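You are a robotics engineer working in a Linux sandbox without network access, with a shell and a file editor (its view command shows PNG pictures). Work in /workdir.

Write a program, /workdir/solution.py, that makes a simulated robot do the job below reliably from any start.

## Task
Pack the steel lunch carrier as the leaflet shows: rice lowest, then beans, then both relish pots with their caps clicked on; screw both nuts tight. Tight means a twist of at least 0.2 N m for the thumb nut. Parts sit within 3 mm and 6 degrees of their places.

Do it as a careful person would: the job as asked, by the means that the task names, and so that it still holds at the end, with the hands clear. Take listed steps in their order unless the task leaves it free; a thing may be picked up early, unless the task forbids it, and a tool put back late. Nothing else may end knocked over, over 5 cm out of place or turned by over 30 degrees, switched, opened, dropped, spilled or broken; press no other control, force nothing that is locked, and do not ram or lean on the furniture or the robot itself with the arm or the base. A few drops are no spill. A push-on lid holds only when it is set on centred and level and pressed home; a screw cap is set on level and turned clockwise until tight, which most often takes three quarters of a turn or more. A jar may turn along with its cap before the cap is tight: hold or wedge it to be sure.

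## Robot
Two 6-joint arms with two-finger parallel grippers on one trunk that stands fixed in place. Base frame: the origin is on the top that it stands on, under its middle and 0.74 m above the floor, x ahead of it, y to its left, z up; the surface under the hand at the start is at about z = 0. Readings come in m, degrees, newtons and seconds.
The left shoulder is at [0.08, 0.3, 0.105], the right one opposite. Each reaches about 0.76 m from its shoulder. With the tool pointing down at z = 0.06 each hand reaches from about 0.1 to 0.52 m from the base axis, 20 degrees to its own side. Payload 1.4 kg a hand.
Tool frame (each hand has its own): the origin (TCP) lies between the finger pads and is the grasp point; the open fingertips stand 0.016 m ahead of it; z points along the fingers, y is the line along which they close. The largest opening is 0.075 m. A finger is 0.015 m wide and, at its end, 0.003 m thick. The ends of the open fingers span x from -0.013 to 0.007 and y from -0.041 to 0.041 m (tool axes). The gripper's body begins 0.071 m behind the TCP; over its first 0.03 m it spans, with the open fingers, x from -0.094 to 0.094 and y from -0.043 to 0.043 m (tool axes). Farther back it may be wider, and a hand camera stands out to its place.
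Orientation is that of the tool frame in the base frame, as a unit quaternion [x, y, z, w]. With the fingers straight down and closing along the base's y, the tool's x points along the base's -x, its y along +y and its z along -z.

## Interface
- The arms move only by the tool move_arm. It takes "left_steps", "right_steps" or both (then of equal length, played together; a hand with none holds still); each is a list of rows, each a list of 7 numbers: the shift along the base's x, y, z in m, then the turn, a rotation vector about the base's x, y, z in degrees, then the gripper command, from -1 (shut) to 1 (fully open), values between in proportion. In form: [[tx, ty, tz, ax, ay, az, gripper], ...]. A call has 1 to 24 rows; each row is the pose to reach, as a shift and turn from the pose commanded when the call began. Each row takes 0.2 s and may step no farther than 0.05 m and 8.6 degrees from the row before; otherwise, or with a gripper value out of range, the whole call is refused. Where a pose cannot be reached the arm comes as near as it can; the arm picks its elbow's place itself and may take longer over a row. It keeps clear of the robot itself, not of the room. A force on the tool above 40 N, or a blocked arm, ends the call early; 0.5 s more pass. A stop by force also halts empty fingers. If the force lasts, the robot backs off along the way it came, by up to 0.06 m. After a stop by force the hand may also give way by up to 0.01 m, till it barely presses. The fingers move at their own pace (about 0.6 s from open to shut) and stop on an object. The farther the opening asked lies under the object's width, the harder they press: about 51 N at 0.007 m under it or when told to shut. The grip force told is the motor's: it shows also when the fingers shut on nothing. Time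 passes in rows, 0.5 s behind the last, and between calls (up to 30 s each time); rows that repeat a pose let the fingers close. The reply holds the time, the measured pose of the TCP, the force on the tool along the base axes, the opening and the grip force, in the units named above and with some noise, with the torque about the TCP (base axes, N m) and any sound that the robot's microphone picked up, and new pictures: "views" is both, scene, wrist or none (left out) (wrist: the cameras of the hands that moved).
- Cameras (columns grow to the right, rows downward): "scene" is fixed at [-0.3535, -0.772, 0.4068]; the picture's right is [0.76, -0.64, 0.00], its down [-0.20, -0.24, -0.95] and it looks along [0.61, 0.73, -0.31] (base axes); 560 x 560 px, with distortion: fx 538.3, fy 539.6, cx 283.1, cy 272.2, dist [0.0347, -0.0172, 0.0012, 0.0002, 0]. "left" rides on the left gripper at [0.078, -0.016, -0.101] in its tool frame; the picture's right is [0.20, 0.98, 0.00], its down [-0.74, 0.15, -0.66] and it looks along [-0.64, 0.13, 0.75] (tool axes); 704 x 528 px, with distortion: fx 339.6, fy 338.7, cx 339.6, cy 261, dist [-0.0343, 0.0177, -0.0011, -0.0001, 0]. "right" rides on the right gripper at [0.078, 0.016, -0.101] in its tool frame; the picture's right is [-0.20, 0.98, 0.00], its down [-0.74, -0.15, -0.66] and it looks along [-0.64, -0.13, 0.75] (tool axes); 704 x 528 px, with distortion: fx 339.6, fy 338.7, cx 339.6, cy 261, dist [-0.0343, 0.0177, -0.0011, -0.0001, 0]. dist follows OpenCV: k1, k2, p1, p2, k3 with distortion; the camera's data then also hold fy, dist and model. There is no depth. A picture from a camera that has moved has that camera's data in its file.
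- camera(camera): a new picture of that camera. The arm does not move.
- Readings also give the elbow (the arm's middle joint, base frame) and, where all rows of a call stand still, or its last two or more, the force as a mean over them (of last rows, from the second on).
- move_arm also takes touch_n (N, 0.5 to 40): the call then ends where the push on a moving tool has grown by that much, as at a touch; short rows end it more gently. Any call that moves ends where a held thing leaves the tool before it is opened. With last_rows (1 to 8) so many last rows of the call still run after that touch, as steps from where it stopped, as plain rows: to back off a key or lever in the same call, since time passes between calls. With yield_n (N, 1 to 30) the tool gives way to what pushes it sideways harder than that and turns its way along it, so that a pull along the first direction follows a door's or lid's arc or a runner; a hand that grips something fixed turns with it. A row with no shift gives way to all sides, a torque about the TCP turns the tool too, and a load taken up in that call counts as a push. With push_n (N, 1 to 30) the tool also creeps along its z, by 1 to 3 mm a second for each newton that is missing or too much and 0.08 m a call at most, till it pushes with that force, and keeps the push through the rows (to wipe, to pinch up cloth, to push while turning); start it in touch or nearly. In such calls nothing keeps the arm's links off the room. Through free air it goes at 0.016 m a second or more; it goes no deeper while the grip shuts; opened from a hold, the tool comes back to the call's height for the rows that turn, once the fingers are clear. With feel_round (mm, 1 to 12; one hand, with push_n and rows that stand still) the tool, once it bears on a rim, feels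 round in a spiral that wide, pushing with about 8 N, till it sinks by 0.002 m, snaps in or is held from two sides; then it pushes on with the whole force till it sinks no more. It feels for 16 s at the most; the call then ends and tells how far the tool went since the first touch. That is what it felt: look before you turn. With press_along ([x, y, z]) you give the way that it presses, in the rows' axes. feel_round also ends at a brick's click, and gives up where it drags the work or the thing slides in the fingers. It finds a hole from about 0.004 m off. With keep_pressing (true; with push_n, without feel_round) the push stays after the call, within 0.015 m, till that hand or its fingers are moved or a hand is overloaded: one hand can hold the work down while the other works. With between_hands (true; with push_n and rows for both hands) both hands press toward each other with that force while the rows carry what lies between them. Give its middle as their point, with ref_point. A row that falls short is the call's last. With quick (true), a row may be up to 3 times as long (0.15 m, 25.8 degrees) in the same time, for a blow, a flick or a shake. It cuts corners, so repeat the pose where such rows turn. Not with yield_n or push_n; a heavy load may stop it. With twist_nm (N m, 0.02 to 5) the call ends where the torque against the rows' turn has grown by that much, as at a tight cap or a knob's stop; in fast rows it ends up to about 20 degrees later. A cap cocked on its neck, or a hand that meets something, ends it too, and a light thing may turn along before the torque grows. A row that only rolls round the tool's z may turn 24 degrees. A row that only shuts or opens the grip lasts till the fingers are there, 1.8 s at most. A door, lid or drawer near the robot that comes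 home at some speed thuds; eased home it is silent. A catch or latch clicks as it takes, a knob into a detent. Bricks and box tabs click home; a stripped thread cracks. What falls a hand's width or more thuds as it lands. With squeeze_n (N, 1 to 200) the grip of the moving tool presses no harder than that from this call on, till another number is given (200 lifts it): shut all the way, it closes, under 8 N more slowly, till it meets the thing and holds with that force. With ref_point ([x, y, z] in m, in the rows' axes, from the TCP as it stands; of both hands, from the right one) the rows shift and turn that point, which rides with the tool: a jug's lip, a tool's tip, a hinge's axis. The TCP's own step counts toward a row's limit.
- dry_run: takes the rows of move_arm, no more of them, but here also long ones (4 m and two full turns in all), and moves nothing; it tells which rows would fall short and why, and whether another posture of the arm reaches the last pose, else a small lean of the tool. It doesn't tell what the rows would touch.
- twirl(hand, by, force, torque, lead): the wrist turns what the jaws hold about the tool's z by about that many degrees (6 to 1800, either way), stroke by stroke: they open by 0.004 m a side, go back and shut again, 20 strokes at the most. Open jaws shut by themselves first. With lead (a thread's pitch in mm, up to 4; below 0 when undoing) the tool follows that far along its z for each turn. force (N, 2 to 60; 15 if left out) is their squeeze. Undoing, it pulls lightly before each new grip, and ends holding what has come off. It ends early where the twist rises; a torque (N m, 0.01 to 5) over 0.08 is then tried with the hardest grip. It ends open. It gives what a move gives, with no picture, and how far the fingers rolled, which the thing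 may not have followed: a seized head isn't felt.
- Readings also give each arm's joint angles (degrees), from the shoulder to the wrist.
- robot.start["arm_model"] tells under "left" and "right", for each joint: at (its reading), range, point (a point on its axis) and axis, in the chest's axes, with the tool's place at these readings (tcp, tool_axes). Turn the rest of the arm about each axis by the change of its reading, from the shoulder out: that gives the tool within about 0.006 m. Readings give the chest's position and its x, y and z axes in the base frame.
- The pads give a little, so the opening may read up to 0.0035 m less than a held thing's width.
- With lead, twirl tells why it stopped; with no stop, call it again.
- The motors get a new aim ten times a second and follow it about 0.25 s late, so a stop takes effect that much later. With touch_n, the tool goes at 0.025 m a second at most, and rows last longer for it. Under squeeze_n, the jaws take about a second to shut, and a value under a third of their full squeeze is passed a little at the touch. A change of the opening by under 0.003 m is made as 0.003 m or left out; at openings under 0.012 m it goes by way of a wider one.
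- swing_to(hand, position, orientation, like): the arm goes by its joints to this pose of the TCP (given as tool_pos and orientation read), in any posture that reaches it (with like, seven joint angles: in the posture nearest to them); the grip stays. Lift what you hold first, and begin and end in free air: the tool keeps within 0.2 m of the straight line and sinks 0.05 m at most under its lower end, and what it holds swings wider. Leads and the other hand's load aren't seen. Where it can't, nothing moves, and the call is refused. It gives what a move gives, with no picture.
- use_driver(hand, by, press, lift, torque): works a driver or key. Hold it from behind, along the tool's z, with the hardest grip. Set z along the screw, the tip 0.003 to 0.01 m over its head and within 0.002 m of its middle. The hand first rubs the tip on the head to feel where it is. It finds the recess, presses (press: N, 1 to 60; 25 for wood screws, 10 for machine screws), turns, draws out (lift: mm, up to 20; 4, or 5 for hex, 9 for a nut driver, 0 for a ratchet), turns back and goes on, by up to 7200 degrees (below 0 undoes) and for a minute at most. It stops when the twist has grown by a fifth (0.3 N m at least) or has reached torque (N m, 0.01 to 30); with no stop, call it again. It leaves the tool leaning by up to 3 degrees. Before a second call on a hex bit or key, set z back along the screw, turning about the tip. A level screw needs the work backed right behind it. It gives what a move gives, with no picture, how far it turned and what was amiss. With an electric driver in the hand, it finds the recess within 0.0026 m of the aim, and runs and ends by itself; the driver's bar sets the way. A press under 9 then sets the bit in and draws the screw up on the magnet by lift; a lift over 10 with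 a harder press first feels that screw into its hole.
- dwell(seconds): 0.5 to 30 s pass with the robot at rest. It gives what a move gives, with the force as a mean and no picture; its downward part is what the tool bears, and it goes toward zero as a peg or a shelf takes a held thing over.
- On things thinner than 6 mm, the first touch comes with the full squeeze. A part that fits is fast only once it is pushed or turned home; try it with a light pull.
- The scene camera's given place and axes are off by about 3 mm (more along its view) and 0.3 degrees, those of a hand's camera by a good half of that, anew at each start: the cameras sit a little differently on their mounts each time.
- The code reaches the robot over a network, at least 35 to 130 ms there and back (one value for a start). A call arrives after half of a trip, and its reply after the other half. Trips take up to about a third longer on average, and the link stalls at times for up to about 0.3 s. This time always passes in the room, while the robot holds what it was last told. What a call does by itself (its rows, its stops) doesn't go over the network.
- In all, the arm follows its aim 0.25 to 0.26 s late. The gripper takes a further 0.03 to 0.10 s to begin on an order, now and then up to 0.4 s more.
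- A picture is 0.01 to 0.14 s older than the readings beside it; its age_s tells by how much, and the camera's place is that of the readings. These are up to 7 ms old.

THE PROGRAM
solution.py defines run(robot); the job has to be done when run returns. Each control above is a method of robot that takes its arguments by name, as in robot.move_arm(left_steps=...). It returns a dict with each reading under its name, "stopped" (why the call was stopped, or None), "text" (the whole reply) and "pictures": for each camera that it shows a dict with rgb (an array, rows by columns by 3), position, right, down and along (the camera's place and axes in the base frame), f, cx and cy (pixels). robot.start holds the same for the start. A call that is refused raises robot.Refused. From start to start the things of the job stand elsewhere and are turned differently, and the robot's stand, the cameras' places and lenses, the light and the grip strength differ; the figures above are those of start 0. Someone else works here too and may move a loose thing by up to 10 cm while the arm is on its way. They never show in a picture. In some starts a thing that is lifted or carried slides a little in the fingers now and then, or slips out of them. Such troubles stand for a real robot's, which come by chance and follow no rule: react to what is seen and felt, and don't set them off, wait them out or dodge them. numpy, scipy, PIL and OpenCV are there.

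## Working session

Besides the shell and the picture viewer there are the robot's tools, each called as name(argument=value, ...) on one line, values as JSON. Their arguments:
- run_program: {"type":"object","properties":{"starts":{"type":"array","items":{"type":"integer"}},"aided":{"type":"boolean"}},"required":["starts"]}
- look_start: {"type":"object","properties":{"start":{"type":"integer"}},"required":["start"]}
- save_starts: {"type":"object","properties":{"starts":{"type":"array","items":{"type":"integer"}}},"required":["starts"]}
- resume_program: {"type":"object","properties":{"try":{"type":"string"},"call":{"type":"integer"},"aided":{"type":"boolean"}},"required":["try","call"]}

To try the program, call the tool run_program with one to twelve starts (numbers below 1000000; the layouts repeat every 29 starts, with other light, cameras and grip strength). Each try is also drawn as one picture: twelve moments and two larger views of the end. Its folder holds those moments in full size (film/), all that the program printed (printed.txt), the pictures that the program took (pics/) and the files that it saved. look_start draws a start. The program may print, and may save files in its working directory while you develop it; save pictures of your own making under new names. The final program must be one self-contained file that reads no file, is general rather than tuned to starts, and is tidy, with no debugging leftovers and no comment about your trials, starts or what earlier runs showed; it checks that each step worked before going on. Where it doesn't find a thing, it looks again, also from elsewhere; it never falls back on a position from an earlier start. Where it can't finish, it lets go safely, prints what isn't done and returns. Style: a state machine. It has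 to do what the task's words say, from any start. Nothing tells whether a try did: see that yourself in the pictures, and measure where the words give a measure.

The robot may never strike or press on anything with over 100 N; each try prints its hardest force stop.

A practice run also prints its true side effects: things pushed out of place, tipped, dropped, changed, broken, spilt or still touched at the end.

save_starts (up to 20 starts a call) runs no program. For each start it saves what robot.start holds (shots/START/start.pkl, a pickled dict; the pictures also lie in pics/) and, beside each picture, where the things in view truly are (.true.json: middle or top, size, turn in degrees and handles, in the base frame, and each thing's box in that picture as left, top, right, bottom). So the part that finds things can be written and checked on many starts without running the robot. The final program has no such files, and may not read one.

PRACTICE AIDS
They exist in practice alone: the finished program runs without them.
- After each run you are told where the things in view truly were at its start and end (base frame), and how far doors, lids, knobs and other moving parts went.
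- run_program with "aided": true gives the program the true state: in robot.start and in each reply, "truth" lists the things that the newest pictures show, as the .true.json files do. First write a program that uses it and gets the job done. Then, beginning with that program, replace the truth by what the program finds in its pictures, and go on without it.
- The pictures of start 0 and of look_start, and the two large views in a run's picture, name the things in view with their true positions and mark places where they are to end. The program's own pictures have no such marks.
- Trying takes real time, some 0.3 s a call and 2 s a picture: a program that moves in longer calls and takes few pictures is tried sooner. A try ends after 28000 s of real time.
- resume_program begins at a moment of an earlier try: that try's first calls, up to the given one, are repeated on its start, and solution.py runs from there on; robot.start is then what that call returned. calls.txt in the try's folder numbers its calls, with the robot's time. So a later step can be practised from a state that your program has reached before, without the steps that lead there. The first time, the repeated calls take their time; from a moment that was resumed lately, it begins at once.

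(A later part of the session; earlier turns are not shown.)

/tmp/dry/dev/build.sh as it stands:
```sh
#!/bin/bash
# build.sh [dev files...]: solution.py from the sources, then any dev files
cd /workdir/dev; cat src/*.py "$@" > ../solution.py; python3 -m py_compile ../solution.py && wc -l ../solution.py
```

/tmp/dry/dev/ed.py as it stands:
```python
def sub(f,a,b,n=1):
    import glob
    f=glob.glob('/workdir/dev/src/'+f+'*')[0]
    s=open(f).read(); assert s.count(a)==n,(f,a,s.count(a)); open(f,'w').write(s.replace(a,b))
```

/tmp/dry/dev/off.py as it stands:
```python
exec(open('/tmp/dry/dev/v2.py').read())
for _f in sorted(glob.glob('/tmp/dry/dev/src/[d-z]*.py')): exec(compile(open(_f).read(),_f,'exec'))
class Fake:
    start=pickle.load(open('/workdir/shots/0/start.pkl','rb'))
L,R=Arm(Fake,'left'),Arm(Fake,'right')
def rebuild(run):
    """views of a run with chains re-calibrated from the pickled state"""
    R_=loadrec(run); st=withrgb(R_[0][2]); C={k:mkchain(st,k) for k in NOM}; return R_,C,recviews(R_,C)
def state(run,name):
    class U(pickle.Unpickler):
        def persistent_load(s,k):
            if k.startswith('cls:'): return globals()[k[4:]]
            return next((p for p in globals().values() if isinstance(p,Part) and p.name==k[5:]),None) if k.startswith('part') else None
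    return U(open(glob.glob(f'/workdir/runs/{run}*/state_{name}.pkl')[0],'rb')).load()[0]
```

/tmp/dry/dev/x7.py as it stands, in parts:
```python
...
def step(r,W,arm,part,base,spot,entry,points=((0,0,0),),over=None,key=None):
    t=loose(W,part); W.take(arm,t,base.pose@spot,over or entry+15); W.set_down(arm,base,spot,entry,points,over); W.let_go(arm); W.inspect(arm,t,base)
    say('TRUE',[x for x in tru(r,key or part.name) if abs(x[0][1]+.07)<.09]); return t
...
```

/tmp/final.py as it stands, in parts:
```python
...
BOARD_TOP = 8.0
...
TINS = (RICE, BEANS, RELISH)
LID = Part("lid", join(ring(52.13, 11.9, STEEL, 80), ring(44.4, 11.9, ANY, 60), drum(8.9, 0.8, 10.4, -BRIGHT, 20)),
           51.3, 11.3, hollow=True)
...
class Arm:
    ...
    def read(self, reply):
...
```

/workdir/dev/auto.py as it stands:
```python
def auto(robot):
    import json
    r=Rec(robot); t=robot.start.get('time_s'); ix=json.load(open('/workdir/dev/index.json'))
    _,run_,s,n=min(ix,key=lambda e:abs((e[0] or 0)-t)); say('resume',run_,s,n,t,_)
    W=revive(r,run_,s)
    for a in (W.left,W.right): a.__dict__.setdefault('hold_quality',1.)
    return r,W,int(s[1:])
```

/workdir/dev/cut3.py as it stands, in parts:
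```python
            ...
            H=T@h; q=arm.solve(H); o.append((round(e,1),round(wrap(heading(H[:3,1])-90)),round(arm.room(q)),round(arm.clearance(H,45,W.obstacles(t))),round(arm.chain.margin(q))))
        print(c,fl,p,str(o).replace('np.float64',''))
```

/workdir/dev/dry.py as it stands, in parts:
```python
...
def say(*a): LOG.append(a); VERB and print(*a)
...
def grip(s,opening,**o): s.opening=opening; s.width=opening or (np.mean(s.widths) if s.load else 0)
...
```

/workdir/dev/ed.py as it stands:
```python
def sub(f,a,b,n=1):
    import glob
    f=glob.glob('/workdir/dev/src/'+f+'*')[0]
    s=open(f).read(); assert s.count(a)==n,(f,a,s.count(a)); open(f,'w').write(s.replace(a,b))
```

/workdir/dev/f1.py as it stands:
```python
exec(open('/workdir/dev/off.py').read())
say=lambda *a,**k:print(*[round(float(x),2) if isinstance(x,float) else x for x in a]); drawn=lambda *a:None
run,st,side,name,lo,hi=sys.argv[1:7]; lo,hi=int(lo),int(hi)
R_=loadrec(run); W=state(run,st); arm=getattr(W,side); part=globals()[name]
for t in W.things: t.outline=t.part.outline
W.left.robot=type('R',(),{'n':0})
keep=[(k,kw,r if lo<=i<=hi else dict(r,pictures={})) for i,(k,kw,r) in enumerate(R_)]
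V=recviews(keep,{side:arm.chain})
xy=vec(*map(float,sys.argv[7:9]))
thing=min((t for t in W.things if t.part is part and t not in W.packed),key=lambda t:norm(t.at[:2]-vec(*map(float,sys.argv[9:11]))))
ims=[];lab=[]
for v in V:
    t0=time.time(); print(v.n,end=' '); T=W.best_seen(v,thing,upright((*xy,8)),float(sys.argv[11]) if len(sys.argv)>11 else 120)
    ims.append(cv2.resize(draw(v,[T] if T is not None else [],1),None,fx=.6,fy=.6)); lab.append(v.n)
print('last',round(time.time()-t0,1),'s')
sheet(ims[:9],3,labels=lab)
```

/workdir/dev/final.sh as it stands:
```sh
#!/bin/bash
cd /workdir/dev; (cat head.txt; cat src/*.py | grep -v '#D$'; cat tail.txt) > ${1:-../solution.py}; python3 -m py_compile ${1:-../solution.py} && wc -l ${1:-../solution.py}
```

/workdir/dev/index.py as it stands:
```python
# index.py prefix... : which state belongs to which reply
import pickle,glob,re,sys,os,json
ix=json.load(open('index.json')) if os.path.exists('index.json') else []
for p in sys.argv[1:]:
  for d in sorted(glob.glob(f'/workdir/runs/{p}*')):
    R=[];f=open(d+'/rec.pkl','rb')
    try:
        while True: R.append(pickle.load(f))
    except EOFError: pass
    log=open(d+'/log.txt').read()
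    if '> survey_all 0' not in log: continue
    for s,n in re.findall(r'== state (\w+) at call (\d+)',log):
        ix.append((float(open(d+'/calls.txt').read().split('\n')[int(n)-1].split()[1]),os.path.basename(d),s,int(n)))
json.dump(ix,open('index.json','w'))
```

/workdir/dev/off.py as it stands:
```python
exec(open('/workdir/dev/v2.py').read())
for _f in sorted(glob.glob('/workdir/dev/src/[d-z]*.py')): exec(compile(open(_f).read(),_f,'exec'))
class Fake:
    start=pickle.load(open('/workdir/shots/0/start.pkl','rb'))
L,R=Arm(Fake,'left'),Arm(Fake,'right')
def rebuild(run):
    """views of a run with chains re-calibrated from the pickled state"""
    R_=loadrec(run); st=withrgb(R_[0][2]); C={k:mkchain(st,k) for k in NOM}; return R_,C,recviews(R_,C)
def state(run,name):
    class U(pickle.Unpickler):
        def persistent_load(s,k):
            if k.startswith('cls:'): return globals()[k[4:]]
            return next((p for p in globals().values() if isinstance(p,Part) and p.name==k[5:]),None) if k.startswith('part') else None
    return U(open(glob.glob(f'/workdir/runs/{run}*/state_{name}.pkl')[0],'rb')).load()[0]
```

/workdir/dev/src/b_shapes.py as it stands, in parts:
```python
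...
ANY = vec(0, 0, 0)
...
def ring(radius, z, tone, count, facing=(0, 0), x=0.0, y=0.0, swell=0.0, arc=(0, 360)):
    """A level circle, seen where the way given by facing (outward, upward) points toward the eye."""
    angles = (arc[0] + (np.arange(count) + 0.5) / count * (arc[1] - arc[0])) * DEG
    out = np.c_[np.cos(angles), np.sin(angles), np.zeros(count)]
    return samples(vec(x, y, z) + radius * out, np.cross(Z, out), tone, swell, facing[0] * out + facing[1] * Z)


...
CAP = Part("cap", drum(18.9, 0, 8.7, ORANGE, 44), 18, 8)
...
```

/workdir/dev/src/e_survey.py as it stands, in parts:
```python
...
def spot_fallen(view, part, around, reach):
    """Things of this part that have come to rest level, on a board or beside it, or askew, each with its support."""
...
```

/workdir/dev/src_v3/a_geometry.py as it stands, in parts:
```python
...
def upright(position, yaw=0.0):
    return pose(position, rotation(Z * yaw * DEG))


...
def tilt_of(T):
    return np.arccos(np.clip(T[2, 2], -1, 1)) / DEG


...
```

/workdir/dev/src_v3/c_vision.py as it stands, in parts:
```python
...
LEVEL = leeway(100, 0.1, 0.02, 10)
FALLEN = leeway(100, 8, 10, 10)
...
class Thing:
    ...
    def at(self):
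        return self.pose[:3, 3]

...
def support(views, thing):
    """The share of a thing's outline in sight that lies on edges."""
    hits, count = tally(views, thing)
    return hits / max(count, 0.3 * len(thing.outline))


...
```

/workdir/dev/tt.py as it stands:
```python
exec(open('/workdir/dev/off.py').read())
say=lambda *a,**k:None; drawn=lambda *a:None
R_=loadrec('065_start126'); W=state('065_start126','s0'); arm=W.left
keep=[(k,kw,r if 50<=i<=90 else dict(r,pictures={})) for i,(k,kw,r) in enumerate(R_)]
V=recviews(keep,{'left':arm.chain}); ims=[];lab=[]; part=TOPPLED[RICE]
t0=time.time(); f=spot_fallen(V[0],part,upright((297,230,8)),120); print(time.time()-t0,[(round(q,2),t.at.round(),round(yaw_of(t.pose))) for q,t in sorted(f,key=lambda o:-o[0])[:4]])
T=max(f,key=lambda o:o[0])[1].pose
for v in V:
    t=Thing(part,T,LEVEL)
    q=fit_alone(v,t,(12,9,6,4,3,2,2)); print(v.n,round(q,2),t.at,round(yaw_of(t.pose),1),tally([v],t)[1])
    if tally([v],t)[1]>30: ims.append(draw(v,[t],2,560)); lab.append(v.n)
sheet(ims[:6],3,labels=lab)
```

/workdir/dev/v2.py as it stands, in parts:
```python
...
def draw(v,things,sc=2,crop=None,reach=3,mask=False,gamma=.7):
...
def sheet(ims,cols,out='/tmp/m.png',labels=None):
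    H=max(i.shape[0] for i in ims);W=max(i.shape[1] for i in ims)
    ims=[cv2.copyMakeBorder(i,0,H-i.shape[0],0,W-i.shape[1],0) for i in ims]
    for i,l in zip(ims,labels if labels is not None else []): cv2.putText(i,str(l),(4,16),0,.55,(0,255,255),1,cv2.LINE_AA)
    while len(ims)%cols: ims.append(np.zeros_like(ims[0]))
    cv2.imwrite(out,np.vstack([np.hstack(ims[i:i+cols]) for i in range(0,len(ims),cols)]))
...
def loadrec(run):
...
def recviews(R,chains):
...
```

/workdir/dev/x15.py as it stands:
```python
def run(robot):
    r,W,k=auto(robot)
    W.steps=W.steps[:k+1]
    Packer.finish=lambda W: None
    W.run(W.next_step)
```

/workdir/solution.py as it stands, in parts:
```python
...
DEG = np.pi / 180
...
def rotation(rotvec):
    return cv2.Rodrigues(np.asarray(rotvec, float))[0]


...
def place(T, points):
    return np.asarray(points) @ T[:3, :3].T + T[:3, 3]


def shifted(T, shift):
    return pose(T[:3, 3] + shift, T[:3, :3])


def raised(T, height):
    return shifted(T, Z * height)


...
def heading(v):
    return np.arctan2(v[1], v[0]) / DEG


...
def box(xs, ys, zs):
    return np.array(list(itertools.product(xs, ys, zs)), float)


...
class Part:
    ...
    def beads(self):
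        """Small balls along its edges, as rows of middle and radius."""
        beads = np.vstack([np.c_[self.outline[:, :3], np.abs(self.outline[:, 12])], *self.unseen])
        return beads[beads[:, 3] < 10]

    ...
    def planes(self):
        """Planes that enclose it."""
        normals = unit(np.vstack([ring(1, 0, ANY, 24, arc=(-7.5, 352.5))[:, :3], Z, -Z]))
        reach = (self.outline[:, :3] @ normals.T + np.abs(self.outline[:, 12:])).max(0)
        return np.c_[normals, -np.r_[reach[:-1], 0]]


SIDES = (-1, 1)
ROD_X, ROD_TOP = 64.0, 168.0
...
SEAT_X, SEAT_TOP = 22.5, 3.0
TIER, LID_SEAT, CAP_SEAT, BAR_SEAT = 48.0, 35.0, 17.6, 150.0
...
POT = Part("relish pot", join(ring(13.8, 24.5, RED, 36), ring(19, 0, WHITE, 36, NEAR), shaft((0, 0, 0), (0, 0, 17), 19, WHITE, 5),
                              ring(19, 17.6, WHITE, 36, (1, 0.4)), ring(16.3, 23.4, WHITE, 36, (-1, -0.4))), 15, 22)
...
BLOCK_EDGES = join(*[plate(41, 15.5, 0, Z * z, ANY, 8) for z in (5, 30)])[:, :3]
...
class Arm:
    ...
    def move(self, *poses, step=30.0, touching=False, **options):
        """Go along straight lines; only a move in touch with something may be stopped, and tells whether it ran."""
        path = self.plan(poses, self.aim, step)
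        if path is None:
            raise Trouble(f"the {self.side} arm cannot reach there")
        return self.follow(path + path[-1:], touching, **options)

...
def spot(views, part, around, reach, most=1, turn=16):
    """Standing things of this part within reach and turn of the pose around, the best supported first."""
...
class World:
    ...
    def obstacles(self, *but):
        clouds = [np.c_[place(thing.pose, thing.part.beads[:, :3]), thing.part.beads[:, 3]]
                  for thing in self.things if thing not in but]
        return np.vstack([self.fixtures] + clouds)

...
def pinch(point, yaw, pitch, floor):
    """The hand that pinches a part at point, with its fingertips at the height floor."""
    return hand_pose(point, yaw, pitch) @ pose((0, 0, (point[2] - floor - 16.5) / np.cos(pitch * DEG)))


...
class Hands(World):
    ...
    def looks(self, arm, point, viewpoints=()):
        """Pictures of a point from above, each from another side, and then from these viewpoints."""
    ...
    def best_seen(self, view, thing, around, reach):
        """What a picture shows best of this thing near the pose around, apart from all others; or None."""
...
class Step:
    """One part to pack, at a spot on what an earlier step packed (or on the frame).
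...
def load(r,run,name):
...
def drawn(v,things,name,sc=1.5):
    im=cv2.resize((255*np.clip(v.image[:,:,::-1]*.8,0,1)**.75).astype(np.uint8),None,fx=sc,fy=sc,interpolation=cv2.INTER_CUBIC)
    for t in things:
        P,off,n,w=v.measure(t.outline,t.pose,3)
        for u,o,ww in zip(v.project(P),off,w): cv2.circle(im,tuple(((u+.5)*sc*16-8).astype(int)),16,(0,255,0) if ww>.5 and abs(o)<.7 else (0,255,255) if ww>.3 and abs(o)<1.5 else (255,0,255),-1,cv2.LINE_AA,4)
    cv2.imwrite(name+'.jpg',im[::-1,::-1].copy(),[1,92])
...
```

View /tmp/m.png

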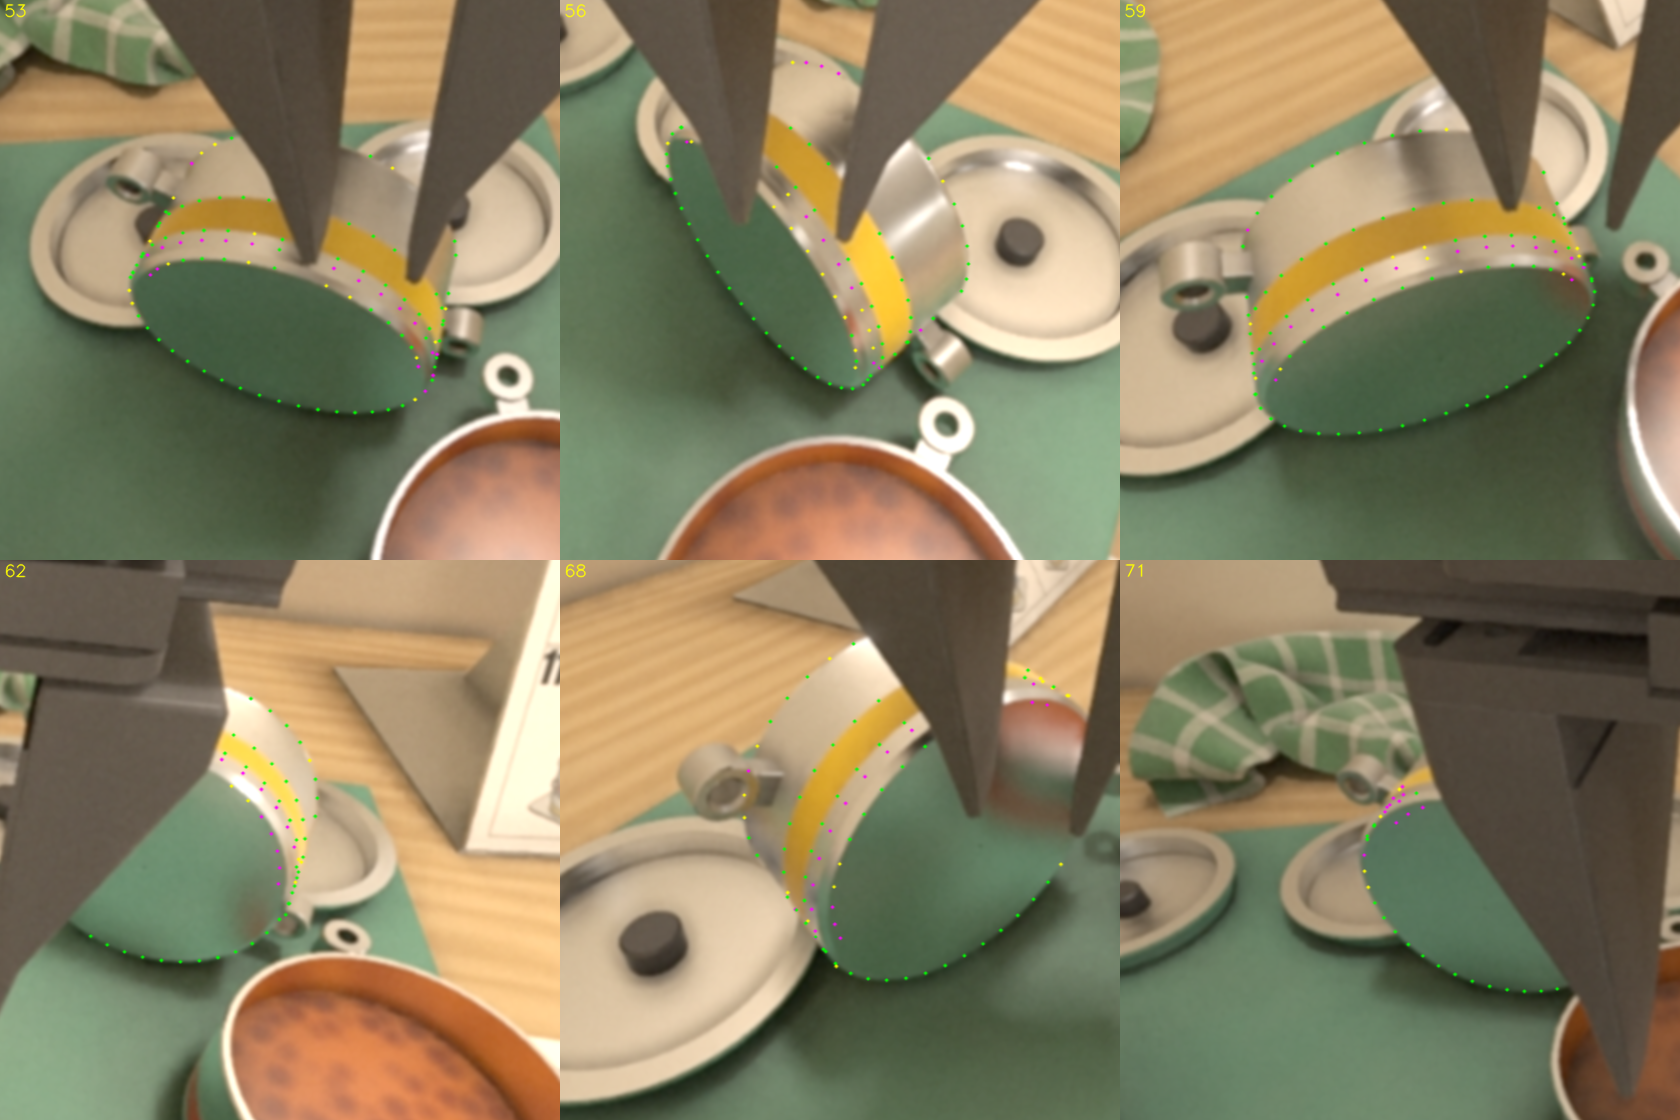

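```bash
cd /workdir/dev; python3 - <<'EOF'
from ed import sub
sub('b_','(-0.3, 1), swell=0.87), ring(47.7, 2.2, ANY, 40, (-0.3, -1)','(-1, 1), swell=0.87), ring(47.7, 2.2, ANY, 40, (-1, -1)')
EOF
python3 tt.py | sed 's/np.float64//g' | head -5; python3 index.py 065 | tail -2; grep "== state" ../runs/065_start126/log.txt; ./build.sh rec.py auto.py x15.py
```

```text
15.444352626800537 [((0.73), array([352., 251.,   7.]), 72), ((0.67), array([350., 251.,   8.]), 72), ((0.58), array([356., 254.,   0.]), 74), ((0.37), array([421., 340.,   8.]), 68)]
53 0.74 [351.72 251.1    6.83] 72.4 107
56 0.76 [351.74 251.37   6.83] 72.5 86
59 0.81 [351.95 252.11   6.84] 72.2 114
62 0.56 [351.81 252.4    6.83] 72.3 57
== state s0 at call 35
2171 ../solution.py
```

resume_program(try="065_start126", call=35)

```text
start 126: the program ran to its end; ended at 268 s after 86 calls; force stops 0; side effects: none; picture: runs/066_start126/film.png
truly, at the start (base frame, m): lunch carrier frame middle [0.282, -0.073, 0.084], turned -77.0 degrees; rice tin middle [0.255, 0.314, 0.031], turned 0.0 degrees; dished tin lid middle [0.413, 0.444, 0.015], turned 180.0 degrees; bean tin middle [0.255, 0.184, 0.031], turned 0.0 degrees; dished tin lid middle [0.413, 0.314, 0.015], turned 180.0 degrees; relish tin middle [0.255, 0.444, 0.031], turned 0.0 degrees; dished tin lid middle [0.413, 0.184, 0.015], turned 180.0 degrees; relish pot middle [0.214, -0.233, 0.02], turned -180.0 degrees; relish pot middle [0.215, -0.301, 0.02], turned -180.0 degrees; carrying bar middle [0.344, -0.277, 0.032], turned -90.0 degrees; red lunch spoon middle [0.375, -0.367, 0.078], turned -90.0 degrees; blue lunch fork middle [0.375, -0.417, 0.077], turned -90.0 degrees; relish pot cap middle [0.282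, -0.232, 0.013], turned -180.0 degrees; thumb nut middle [0.215, -0.408, 0.016], turned -180.0 degrees; relish pot cap middle [0.283, -0.3, 0.013], turned -180.0 degrees; thumb nut middle [0.283, -0.407, 0.016], turned -180.0 degrees
truly, at the end (base frame, m): lunch carrier frame middle [0.282, -0.073, 0.084], turned -77.0 degrees; rice tin middle [0.267, -0.077, 0.029], turned 103.0 degrees; bean tin middle [0.253, 0.174, 0.031], turned -1.0 degrees; dished tin lid middle [0.413, 0.314, 0.015], turned -180.0 degrees; relish tin middle [0.255, 0.444, 0.031], turned 0.0 degrees; dished tin lid middle [0.413, 0.184, 0.015], turned -180.0 degrees; relish pot middle [0.214, -0.233, 0.02], turned -180.0 degrees; relish pot middle [0.215, -0.301, 0.02], turned -180.0 degrees; carrying bar middle [0.344, -0.277, 0.032], turned -90.0 degrees; red lunch spoon middle [0.375, -0.367, 0.078], turned -90.0 degrees; blue lunch fork middle [0.375, -0.417, 0.077], turned -90.0 degrees; relish pot cap middle [0.282, -0.232, 0.013], turned -180.0 degrees; thumb nut middle [0.215, -0.408, 0.016], turned -180.0 degrees; relish pot cap middle [0.283, -0.3, 0.013], turned -180.0 degrees; thumb nut middle [0.283, -0.407, 0.016], turned -180.0 degrees; small green board middle [0.3, -0.322, 0.019], turned -90.0 degrees
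rice tin: the rice tin is not in the fingers
```

```bash
cd /workdir/dev; grep -v "^clock\|== state\|    nb\|   carrier\|   base" ../runs/066*/log.txt | sed 's/np.float64//g' | cut -c1-160 | sed -n '10,50p'
```

```text
   loose 0.88 [-1.24  0.01  0.   -0.    0.    0.04] [ 0.31 -0.   -0.59  0.24 -0.29 -0.02]
   ears [(0.26, -36), (0.28, -12), (0.83, 0)]
  shut 1.3 59.8 [ 0.71  0.49  1.1   0.25 -0.29  0.13]
   load [0.89, 0.83] 2 [-0.4  -1.6  -1.17 -1.1   0.24  0.62] 1.3
> carry 46
  carry 8.19
  # 47 move_arm stopped in row 7 (left hand): the held thing left the tool; the commanded pose is now the measured one
TROUBLE the rice tin is not in the fingers 47
> seek 47
> look_round 49
  seen rice tin 0.73 (array([343.89, 272.35,   7.99]), (102.93709484759546), (0.00036995599214047887))
  seen rice tin 0.78 (array([344.3 , 271.71,   8.  ]), (103.01324278085907), (0.0002736860614386686))
> start_over 55
> choose 55
  grasp toppled rice tin 8.56 [344.3  271.71   8.  ] pitch 0.0 yaw 103.01
> pick 55
   loose 0.46 [ 0.5   0.36 -0.    0.   -0.   -0.33] [-0.13 -0.09  0.35 -0.11  0.54  0.02]
  shut 45.8 60.0 [-0.43 -0.57  0.17 -0.    0.39 -0.13]
   load [0.56, 0.49] 2 [ 3.87  0.32 -0.27  0.19 -1.6  -1.25] 45.8
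> stand_up 64
  spot 29 1 8.96 [280. 314.   8.]
> look_round 70
  seen toppled rice tin 0.87 (array([300.19, 290.25,   8.02]), (45.45651397898659), (0.0007192018114986161))
  seen toppled rice tin 0.96 (array([301.28, 290.38,   8.02]), (45.29510030013629), (0.0005489220121541542))
> start_over 76
> choose 76
  suited [(5.5, 34), (5.5, 37), (5.5, 37), ((1.6), 34), ((1.0), 28)]
  grasp rice tin 8.67 [301.28 290.38   8.02] pitch 34.0 yaw 57.3
> pick 76
   loose 0.89 [-1.04 -0.66  0.   -0.01 -0.    0.05] [ 0.26  0.16 -0.79  0.48 -0.03 -0.03]
   ears [(0.26, -12), (0.87, 0), (0.27, 6)]
  shut 1.3 60.3 [-0.4  -0.33  0.21  0.3   0.16  0.38]
   load [0.92, 0.86] 2 [-0.19 -2.15 -0.67 -0.51 -0.14  1.68] 1.3
> carry 85
  carry 7.11
   load [0.5, 0.41] 11 [-0.17 -1.78 -3.88 -1.13  0.81 -1.07] 1.3
> line_up 89
   load [0.82, 0.75] 2 [-0.05 -0.01 -0.05 -0.02  0.08 -0.  ] 1.3
  set [ 0.52 -1.1   0.29  0.66 -1.07  0.91]
> lower 107
  down 123.0 [-0.09 -1.11 -1.46 -0.07 -1.1  -2.13] [ 1.3 -2.8 -1.2]
```

```bash
cd /workdir/dev; python3 - <<'EOF'
from ed import sub
sub('e_','''    tries = [(-np.eye(6)[2] * drop, LEVEL, 0.12) for drop in (0, BOARD_TOP)] + [(lean, FALLEN, 0) for lean in (np.zeros(6), *leans)]
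''','''    tries = [(-np.eye(6)[2] * drop, LEVEL, 0) for drop in (0, BOARD_TOP)] + [(lean, FALLEN, 0.12) for lean in (np.zeros(6), *leans)]
''')
sub('e_','(lean, spread, bonus) in','(lean, spread, doubt) in')
sub('e_','quality + bonus, thing','quality - doubt, thing')
sub('h_','return seen if quality > thing.part.least else None','return seen if seen and quality > seen.part.least else None')
sub('b_','period=360, least=0.5,\n                righting','period=360, least=0.45,\n                righting')
EOF
./final.sh /tmp/final.py; python3 -m pyflakes /tmp/final.py 2>&1 | head; python3 - <<'EOF'
import ast,re,collections
s=open('/tmp/final.py').read(); t=ast.parse(s)
names=set()
for n in ast.walk(t):
    if isinstance(n,(ast.FunctionDef,ast.ClassDef)): names.add(n.name)
    if isinstance(n,ast.Name) and isinstance(n.ctx,ast.Store): names.add(n.id)
    if isinstance(n,ast.Attribute) and isinstance(n.ctx,ast.Store): names.add(n.attr)
    if isinstance(n,ast.arg): names.add(n.arg)
print([n for n in names if len(re.findall(r'\b'+n+r'\b',s))<2])
print('longest',sorted((len(l) for l in s.split('\n')),reverse=True)[:8], 'say' in s, 'truth' in s)
EOF
grep -n "LEVEL\b" /tmp/final.py | cut -c1-60; grep -n "class Part" -A26 /tmp/final.py | head -30
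```

```text
2061 /tmp/final.py
python3.13: No module named pyflakes
[]
longest [142, 138, 137, 135, 134, 132, 132, 132] False False
554:LEVEL = leeway(100, 0.1, 0.02, 10)
1039:    tries = [(-np.eye(6)[2] * drop, LEVEL, 0) for drop 
286:class Part:
287-    """A kind of thing. Its round body hides what lies behind; after a turn by period it looks the same.
288-
289-    The foot holds outlines that show only while it is lifted; unseen holds beads that have no outline;
290-    screens are boxes, as middle and half size, in its other pieces that hide things.
291-    A toppled part has a righting: the motion after which it would fall onto its foot.
292-    """
293-
294-    name: str
295-    outline: np.ndarray
296-    radius: float = 0.0
297-    height: float = 0.0
298-    period: int = 0
299-    hollow: bool = False
300-    least: float = 0.55
301-    foot: tuple = ()
302-    unseen: tuple = ()
303-    screens: tuple = ()
304-    righting: np.ndarray = None
305-
306-    @functools.cached_property
307-    def beads(self):
308-        """Small balls along its edges, as rows of middle and radius."""
309-        beads = np.vstack([np.c_[self.outline[:, :3], np.abs(self.outline[:, 12])], *self.unseen])
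310-        return beads[beads[:, 3] < 10]
311-
312-    @functools.cached_property
```

```bash
cd /workdir/dev; grep -n "look_round\|seen" ../runs/049_start114/log.txt | head -4; timeout 400 python3 f1.py 049_start114 s1 left LID 87 94 415 349 363 314 2>&1 | sed 's/np.float64//g' | cut -c1-130; timeout 170 python3 f1.py 065_start134 s7 right CAP 243 246 221 -246 221 -246 2>&1 | sed 's/np.float64//g' | cut -c1-130
```

```text
67:> look_round 87
77:> look_round 95
87:> look_round 103
97:> look_round 111
89   seen lid 0.82 (array([396.  , 382.73,  16.08]), (-1.3102508911786381), (11.177269770128264))
92   seen lid 0.88 (array([396.15, 381.58,  15.6 ]), (-1.1419098268578713), (11.206058249187532))
last 2.6 s
245   seen cap 0.88 (array([ 165.13, -295.11,    6.75]), (-3.765473701373256), (16.28235453699819))
last 2.0 s
```

```bash
cd /workdir/dev; cat > /tmp/s.py <<'EOF'
exec(open('/workdir/dev/off.py').read())
R_=loadrec('065_start134'); W=state('065_start134','s7'); arm=W.right
keep=[(k,kw,r if 243<=i<=246 else dict(r,pictures={})) for i,(k,kw,r) in enumerate(R_)]
v=recviews(keep,{'right':arm.chain})[0]
print([(t['centre'],t['tilt']) for t in R_[245][2]['truth'] if 'cap' in t['name']])
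f=[o for o in spot_fallen(v,CAP,upright((165,-295,8)),18)]
f.sort(key=lambda o:-o[0]); print([(round(q,2),t.at.round(1),round(tilt_of(t.pose))) for q,t in f[:14]])
lv=next(t for q,t in f if tilt_of(t.pose)<.1); print(support([v],lv),lv.at)
sheet([draw(v,[f[0][1]],3,500),draw(v,[lv],3,500)],2)
EOF
python3 /tmp/s.py | sed 's/np.float64//g'
```

```text
[([0.171, -0.297, 0.013], 0), ([0.23, -0.317, 0.013], 0)]
[((0.88), array([ 165. , -295.1,    7.2]), 17), ((0.88), array([ 165.1, -295.2,    6.5]), 17), ((0.85), array([ 165.3, -293.6,    8.3]), 10), ((0.85), array([ 165.3, -293.6,    8.4]), 10), ((0.82), array([ 165.5, -293.2,    9.3]), 11), ((0.82), array([ 167.2, -294. ,    6.3]), 17), ((0.82), array([ 164.2, -292.6,   14. ]), 17), ((0.82), array([ 167.4, -293.4,    8.3]), 24), ((0.82), array([ 165.6, -293.1,    9.4]), 12), ((0.82), array([ 165.2, -293.6,    8.6]), 10), ((0.82), array([ 166.8, -293.8,    7. ]), 14), ((0.82), array([ 164.1, -292.8,   13.8]), 16), ((0.82), array([ 167.3, -293.3,    8.6]), 24), ((0.82), array([ 165.5, -293.3,    8.8]), 10)]
0.7986111111111112 [ 165.73 -293.85    8.  ]
```

View /tmp/m.png

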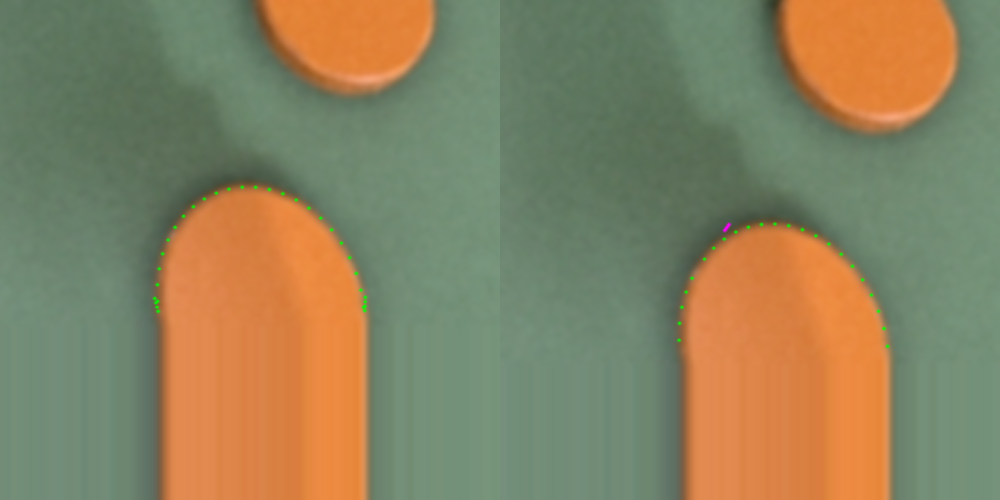

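```bash
cd /workdir/dev; python3 - <<'EOF'
from ed import sub
sub('e_','steepest = 28 if part.radius else 6','steepest = 28 if part in (LID, *TINS) else 6')
EOF
./final.sh /tmp/final.py; awk 'length>130{print FILENAME":"FNR": "$0}' src/*.py | grep -v '#D$' | cut -c1-190
```

```text
2061 /tmp/final.py
src/d_arm.py:251:         return min(((inner @ planes[:, :3].T + planes[:, 3]).max(1) - obstacles[near, 3]).min(initial=50) for inner, planes in bodies)
src/e_survey.py:34:     tries = [(-np.eye(6)[2] * drop, LEVEL, 0) for drop in (0, BOARD_TOP)] + [(lean, FALLEN, 0.12) for lean in (np.zeros(6), *leans)]
src/f_world.py:71:         self.floors[arm] = cv2.convexHull(np.vstack([place(t.pose, t.part.beads[:, :3])[:, :2] for t in found]).astype(np.float32))
src/f_world.py:86:         self.fixtures = np.c_[place(upright((first + second) / 2, heading(first - second)), BLOCK_EDGES), np.ones(len(BLOCK_EDGES))]
src/g_grips.py:54:         return [pinch(point, side * yaw, pitch, grip.floor) for pitch in (0, 12, 24, -12) for point, yaw in grip.spots for side in SIDES]
src/h_hands.py:41:         arm.hold_quality, load.pose = max(fits[:1] + [option for option in fits if option[0] > load.part.least], key=lambda option: option[0])
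src/h_hands.py:157:         goal = raised(goal, spot[2, 3] + thing.part.beads[:, 2].min() - place(goal @ arm.hold, thing.part.beads[:, :3])[:, 2].min())
src/h_hands.py:166:         obstacles, grid = self.obstacles(thing), self.AREAS[arm.side][:3, 3] + box(range(-150, 151, 10), range(-150, 151, 10), (0,))
src/h_hands.py:215:             found = guess and self.best_seen(next(self.looks(arm, guess.at), view), thing, upright((*guess.at[:2], BOARD_TOP)), 18)
src/i_packer.py:34:         return Step(f"lid of the {step.name}", "left", LID, (0, 0, LID_SEAT), 9, max(ROD_TOP + 15 - step.spot[2] - LID_SEAT, 30), step)
src/i_packer.py:38:     pots = [Step(f"{name} relish pot", "right", POT, (side * SEAT_X, 0, SEAT_TOP), 3, 55, relish) for name, side in places.items()]
src/i_packer.py:134:         """One picture cannot tell well how a small round part has slid, so that is gripped anew; each time more is put up with."""
src/i_packer.py:327:             arm.move(*[shifted(self.goal(self.standoff), rotation(Z * lap * 360 * DEG) @ X * (1.5 + lap)) for lap in laps], touching=True)
src/i_packer.py:418:         """Press the nut into its thread, and turn it down to just above the bar; two stops in one stroke mean that it is there."""
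```

```bash
cd /workdir/dev; python3 - <<'EOF'
from ed import sub
sub('d_','''        return min(((inner @ planes[:, :3].T + planes[:, 3]).max(1) - obstacles[near, 3]).min(initial=50) for inner, planes in bodies)
''','''        distances = [(inner @ planes[:, :3].T + planes[:, 3]).max(1) for inner, planes in bodies]
        return (np.array(distances) - obstacles[near, 3]).min(initial=50)
''')
sub('e_','''    tries = [(-np.eye(6)[2] * drop, LEVEL, 0) for drop in (0, BOARD_TOP)] + [(lean, FALLEN, 0.12) for lean in (np.zeros(6), *leans)]
''','''    tries = [(-np.eye(6)[2] * drop, LEVEL, 0) for drop in (0, BOARD_TOP)]
    tries += [(lean, FALLEN, 0.12) for lean in (np.zeros(6), *leans)]
''')
sub('f_','''        self.floors[arm] = cv2.convexHull(np.vstack([place(t.pose, t.part.beads[:, :3])[:, :2] for t in found]).astype(np.float32))
''','''        beads = np.vstack([place(thing.pose, thing.part.beads[:, :3]) for thing in found])
        self.floors[arm] = cv2.convexHull(beads[:, :2].astype(np.float32))
''')
sub('f_','''        self.fixtures = np.c_[place(upright((first + second) / 2, heading(first - second)), BLOCK_EDGES), np.ones(len(BLOCK_EDGES))]
''','''        block = upright((first + second) / 2, heading(first - second))
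        self.fixtures = np.c_[place(block, BLOCK_EDGES), np.ones(len(BLOCK_EDGES))]
''')
sub('g_','''        return [pinch(point, side * yaw, pitch, grip.floor) for pitch in (0, 12, 24, -12) for point, yaw in grip.spots for side in SIDES]
''','''        return [pinch(point, side * yaw, pitch, grip.floor)
                for pitch in (0, 12, 24, -12) for point, yaw in grip.spots for side in SIDES]
''')
sub('h_','''        arm.hold_quality, load.pose = max(fits[:1] + [option for option in fits if option[0] > load.part.least], key=lambda option: option[0])
''','''        believed = fits[:1] + [option for option in fits if option[0] > load.part.least]
        arm.hold_quality, load.pose = max(believed, key=lambda option: option[0])
''')
sub('h_','''        goal = spot @ hand
        goal = raised(goal, spot[2, 3] + thing.part.beads[:, 2].min() - place(goal @ arm.hold, thing.part.beads[:, :3])[:, 2].min())
''','''        beads = thing.part.beads[:, :3]
        goal = raised(spot @ hand, spot[2, 3] + beads[:, 2].min() - place(spot @ hand @ arm.hold, beads)[:, 2].min())
''')
sub('h_','''        obstacles, grid = self.obstacles(thing), self.AREAS[arm.side][:3, 3] + box(range(-150, 151, 10), range(-150, 151, 10), (0,))
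''','''        obstacles = self.obstacles(thing)
        grid = self.AREAS[arm.side][:3, 3] + box(range(-150, 151, 10), range(-150, 151, 10), (0,))
''')
sub('h_','''            found = guess and self.best_seen(next(self.looks(arm, guess.at), view), thing, upright((*guess.at[:2], BOARD_TOP)), 18)
''','''            if guess is None:
                continue
            found = self.best_seen(next(self.looks(arm, guess.at), view), thing, upright((*guess.at[:2], BOARD_TOP)), 18)
''')
sub('i_','''        return Step(f"lid of the {step.name}", "left", LID, (0, 0, LID_SEAT), 9, max(ROD_TOP + 15 - step.spot[2] - LID_SEAT, 30), step)
''','''        over = max(ROD_TOP + 15 - step.spot[2] - LID_SEAT, 30)
        return Step(f"lid of the {step.name}", "left", LID, (0, 0, LID_SEAT), 9, over, step)
''')
sub('i_','''    pots = [Step(f"{name} relish pot", "right", POT, (side * SEAT_X, 0, SEAT_TOP), 3, 55, relish) for name, side in places.items()]
''','''    pots = [Step(f"{name} relish pot", "right", POT, (side * SEAT_X, 0, SEAT_TOP), 3, 55, relish)
            for name, side in places.items()]
''')
sub('i_','''        """One picture cannot tell well how a small round part has slid, so that is gripped anew; each time more is put up with."""
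''','''        """One picture tells poorly how a small round part has slid, so that is gripped anew; each time more is put up with."""
''')
sub('i_','''            arm.move(*[shifted(self.goal(self.standoff), rotation(Z * lap * 360 * DEG) @ X * (1.5 + lap)) for lap in laps], touching=True)
''','''            middle = self.goal(self.standoff)
            arm.move(*[shifted(middle, rotation(Z * lap * 360 * DEG) @ X * (1.5 + lap)) for lap in laps], touching=True)
''')
sub('i_','''and turn it down to just above the bar; two stops in one stroke mean that it is there."""''','''and turn it down to just above the bar, or until a stroke is stopped twice."""''')
EOF
timeout 200 python3 dry.py 9 2>&1 | cut -c1-200 | tail -3; rm -rf src_v4; cp -r src src_v4; ./final.sh; cp ../solution.py final_v2.py; grep -c "say(\|drawn(\|checkpoint\|truth\|open(" ../solution.py
```

```text
9 [234. -83.] -91 62s narrow [6] aside 1 arc [125, 125] [] [] {}
2073 ../solution.py
0
```

```bash
cd /workdir; wc -l solution.py; cmp solution.py dev/final_v2.py && echo same; ls
```

```text
2073 solution.py
same
__pycache__
dev
pics
runs
shots
solution.py
start0
```

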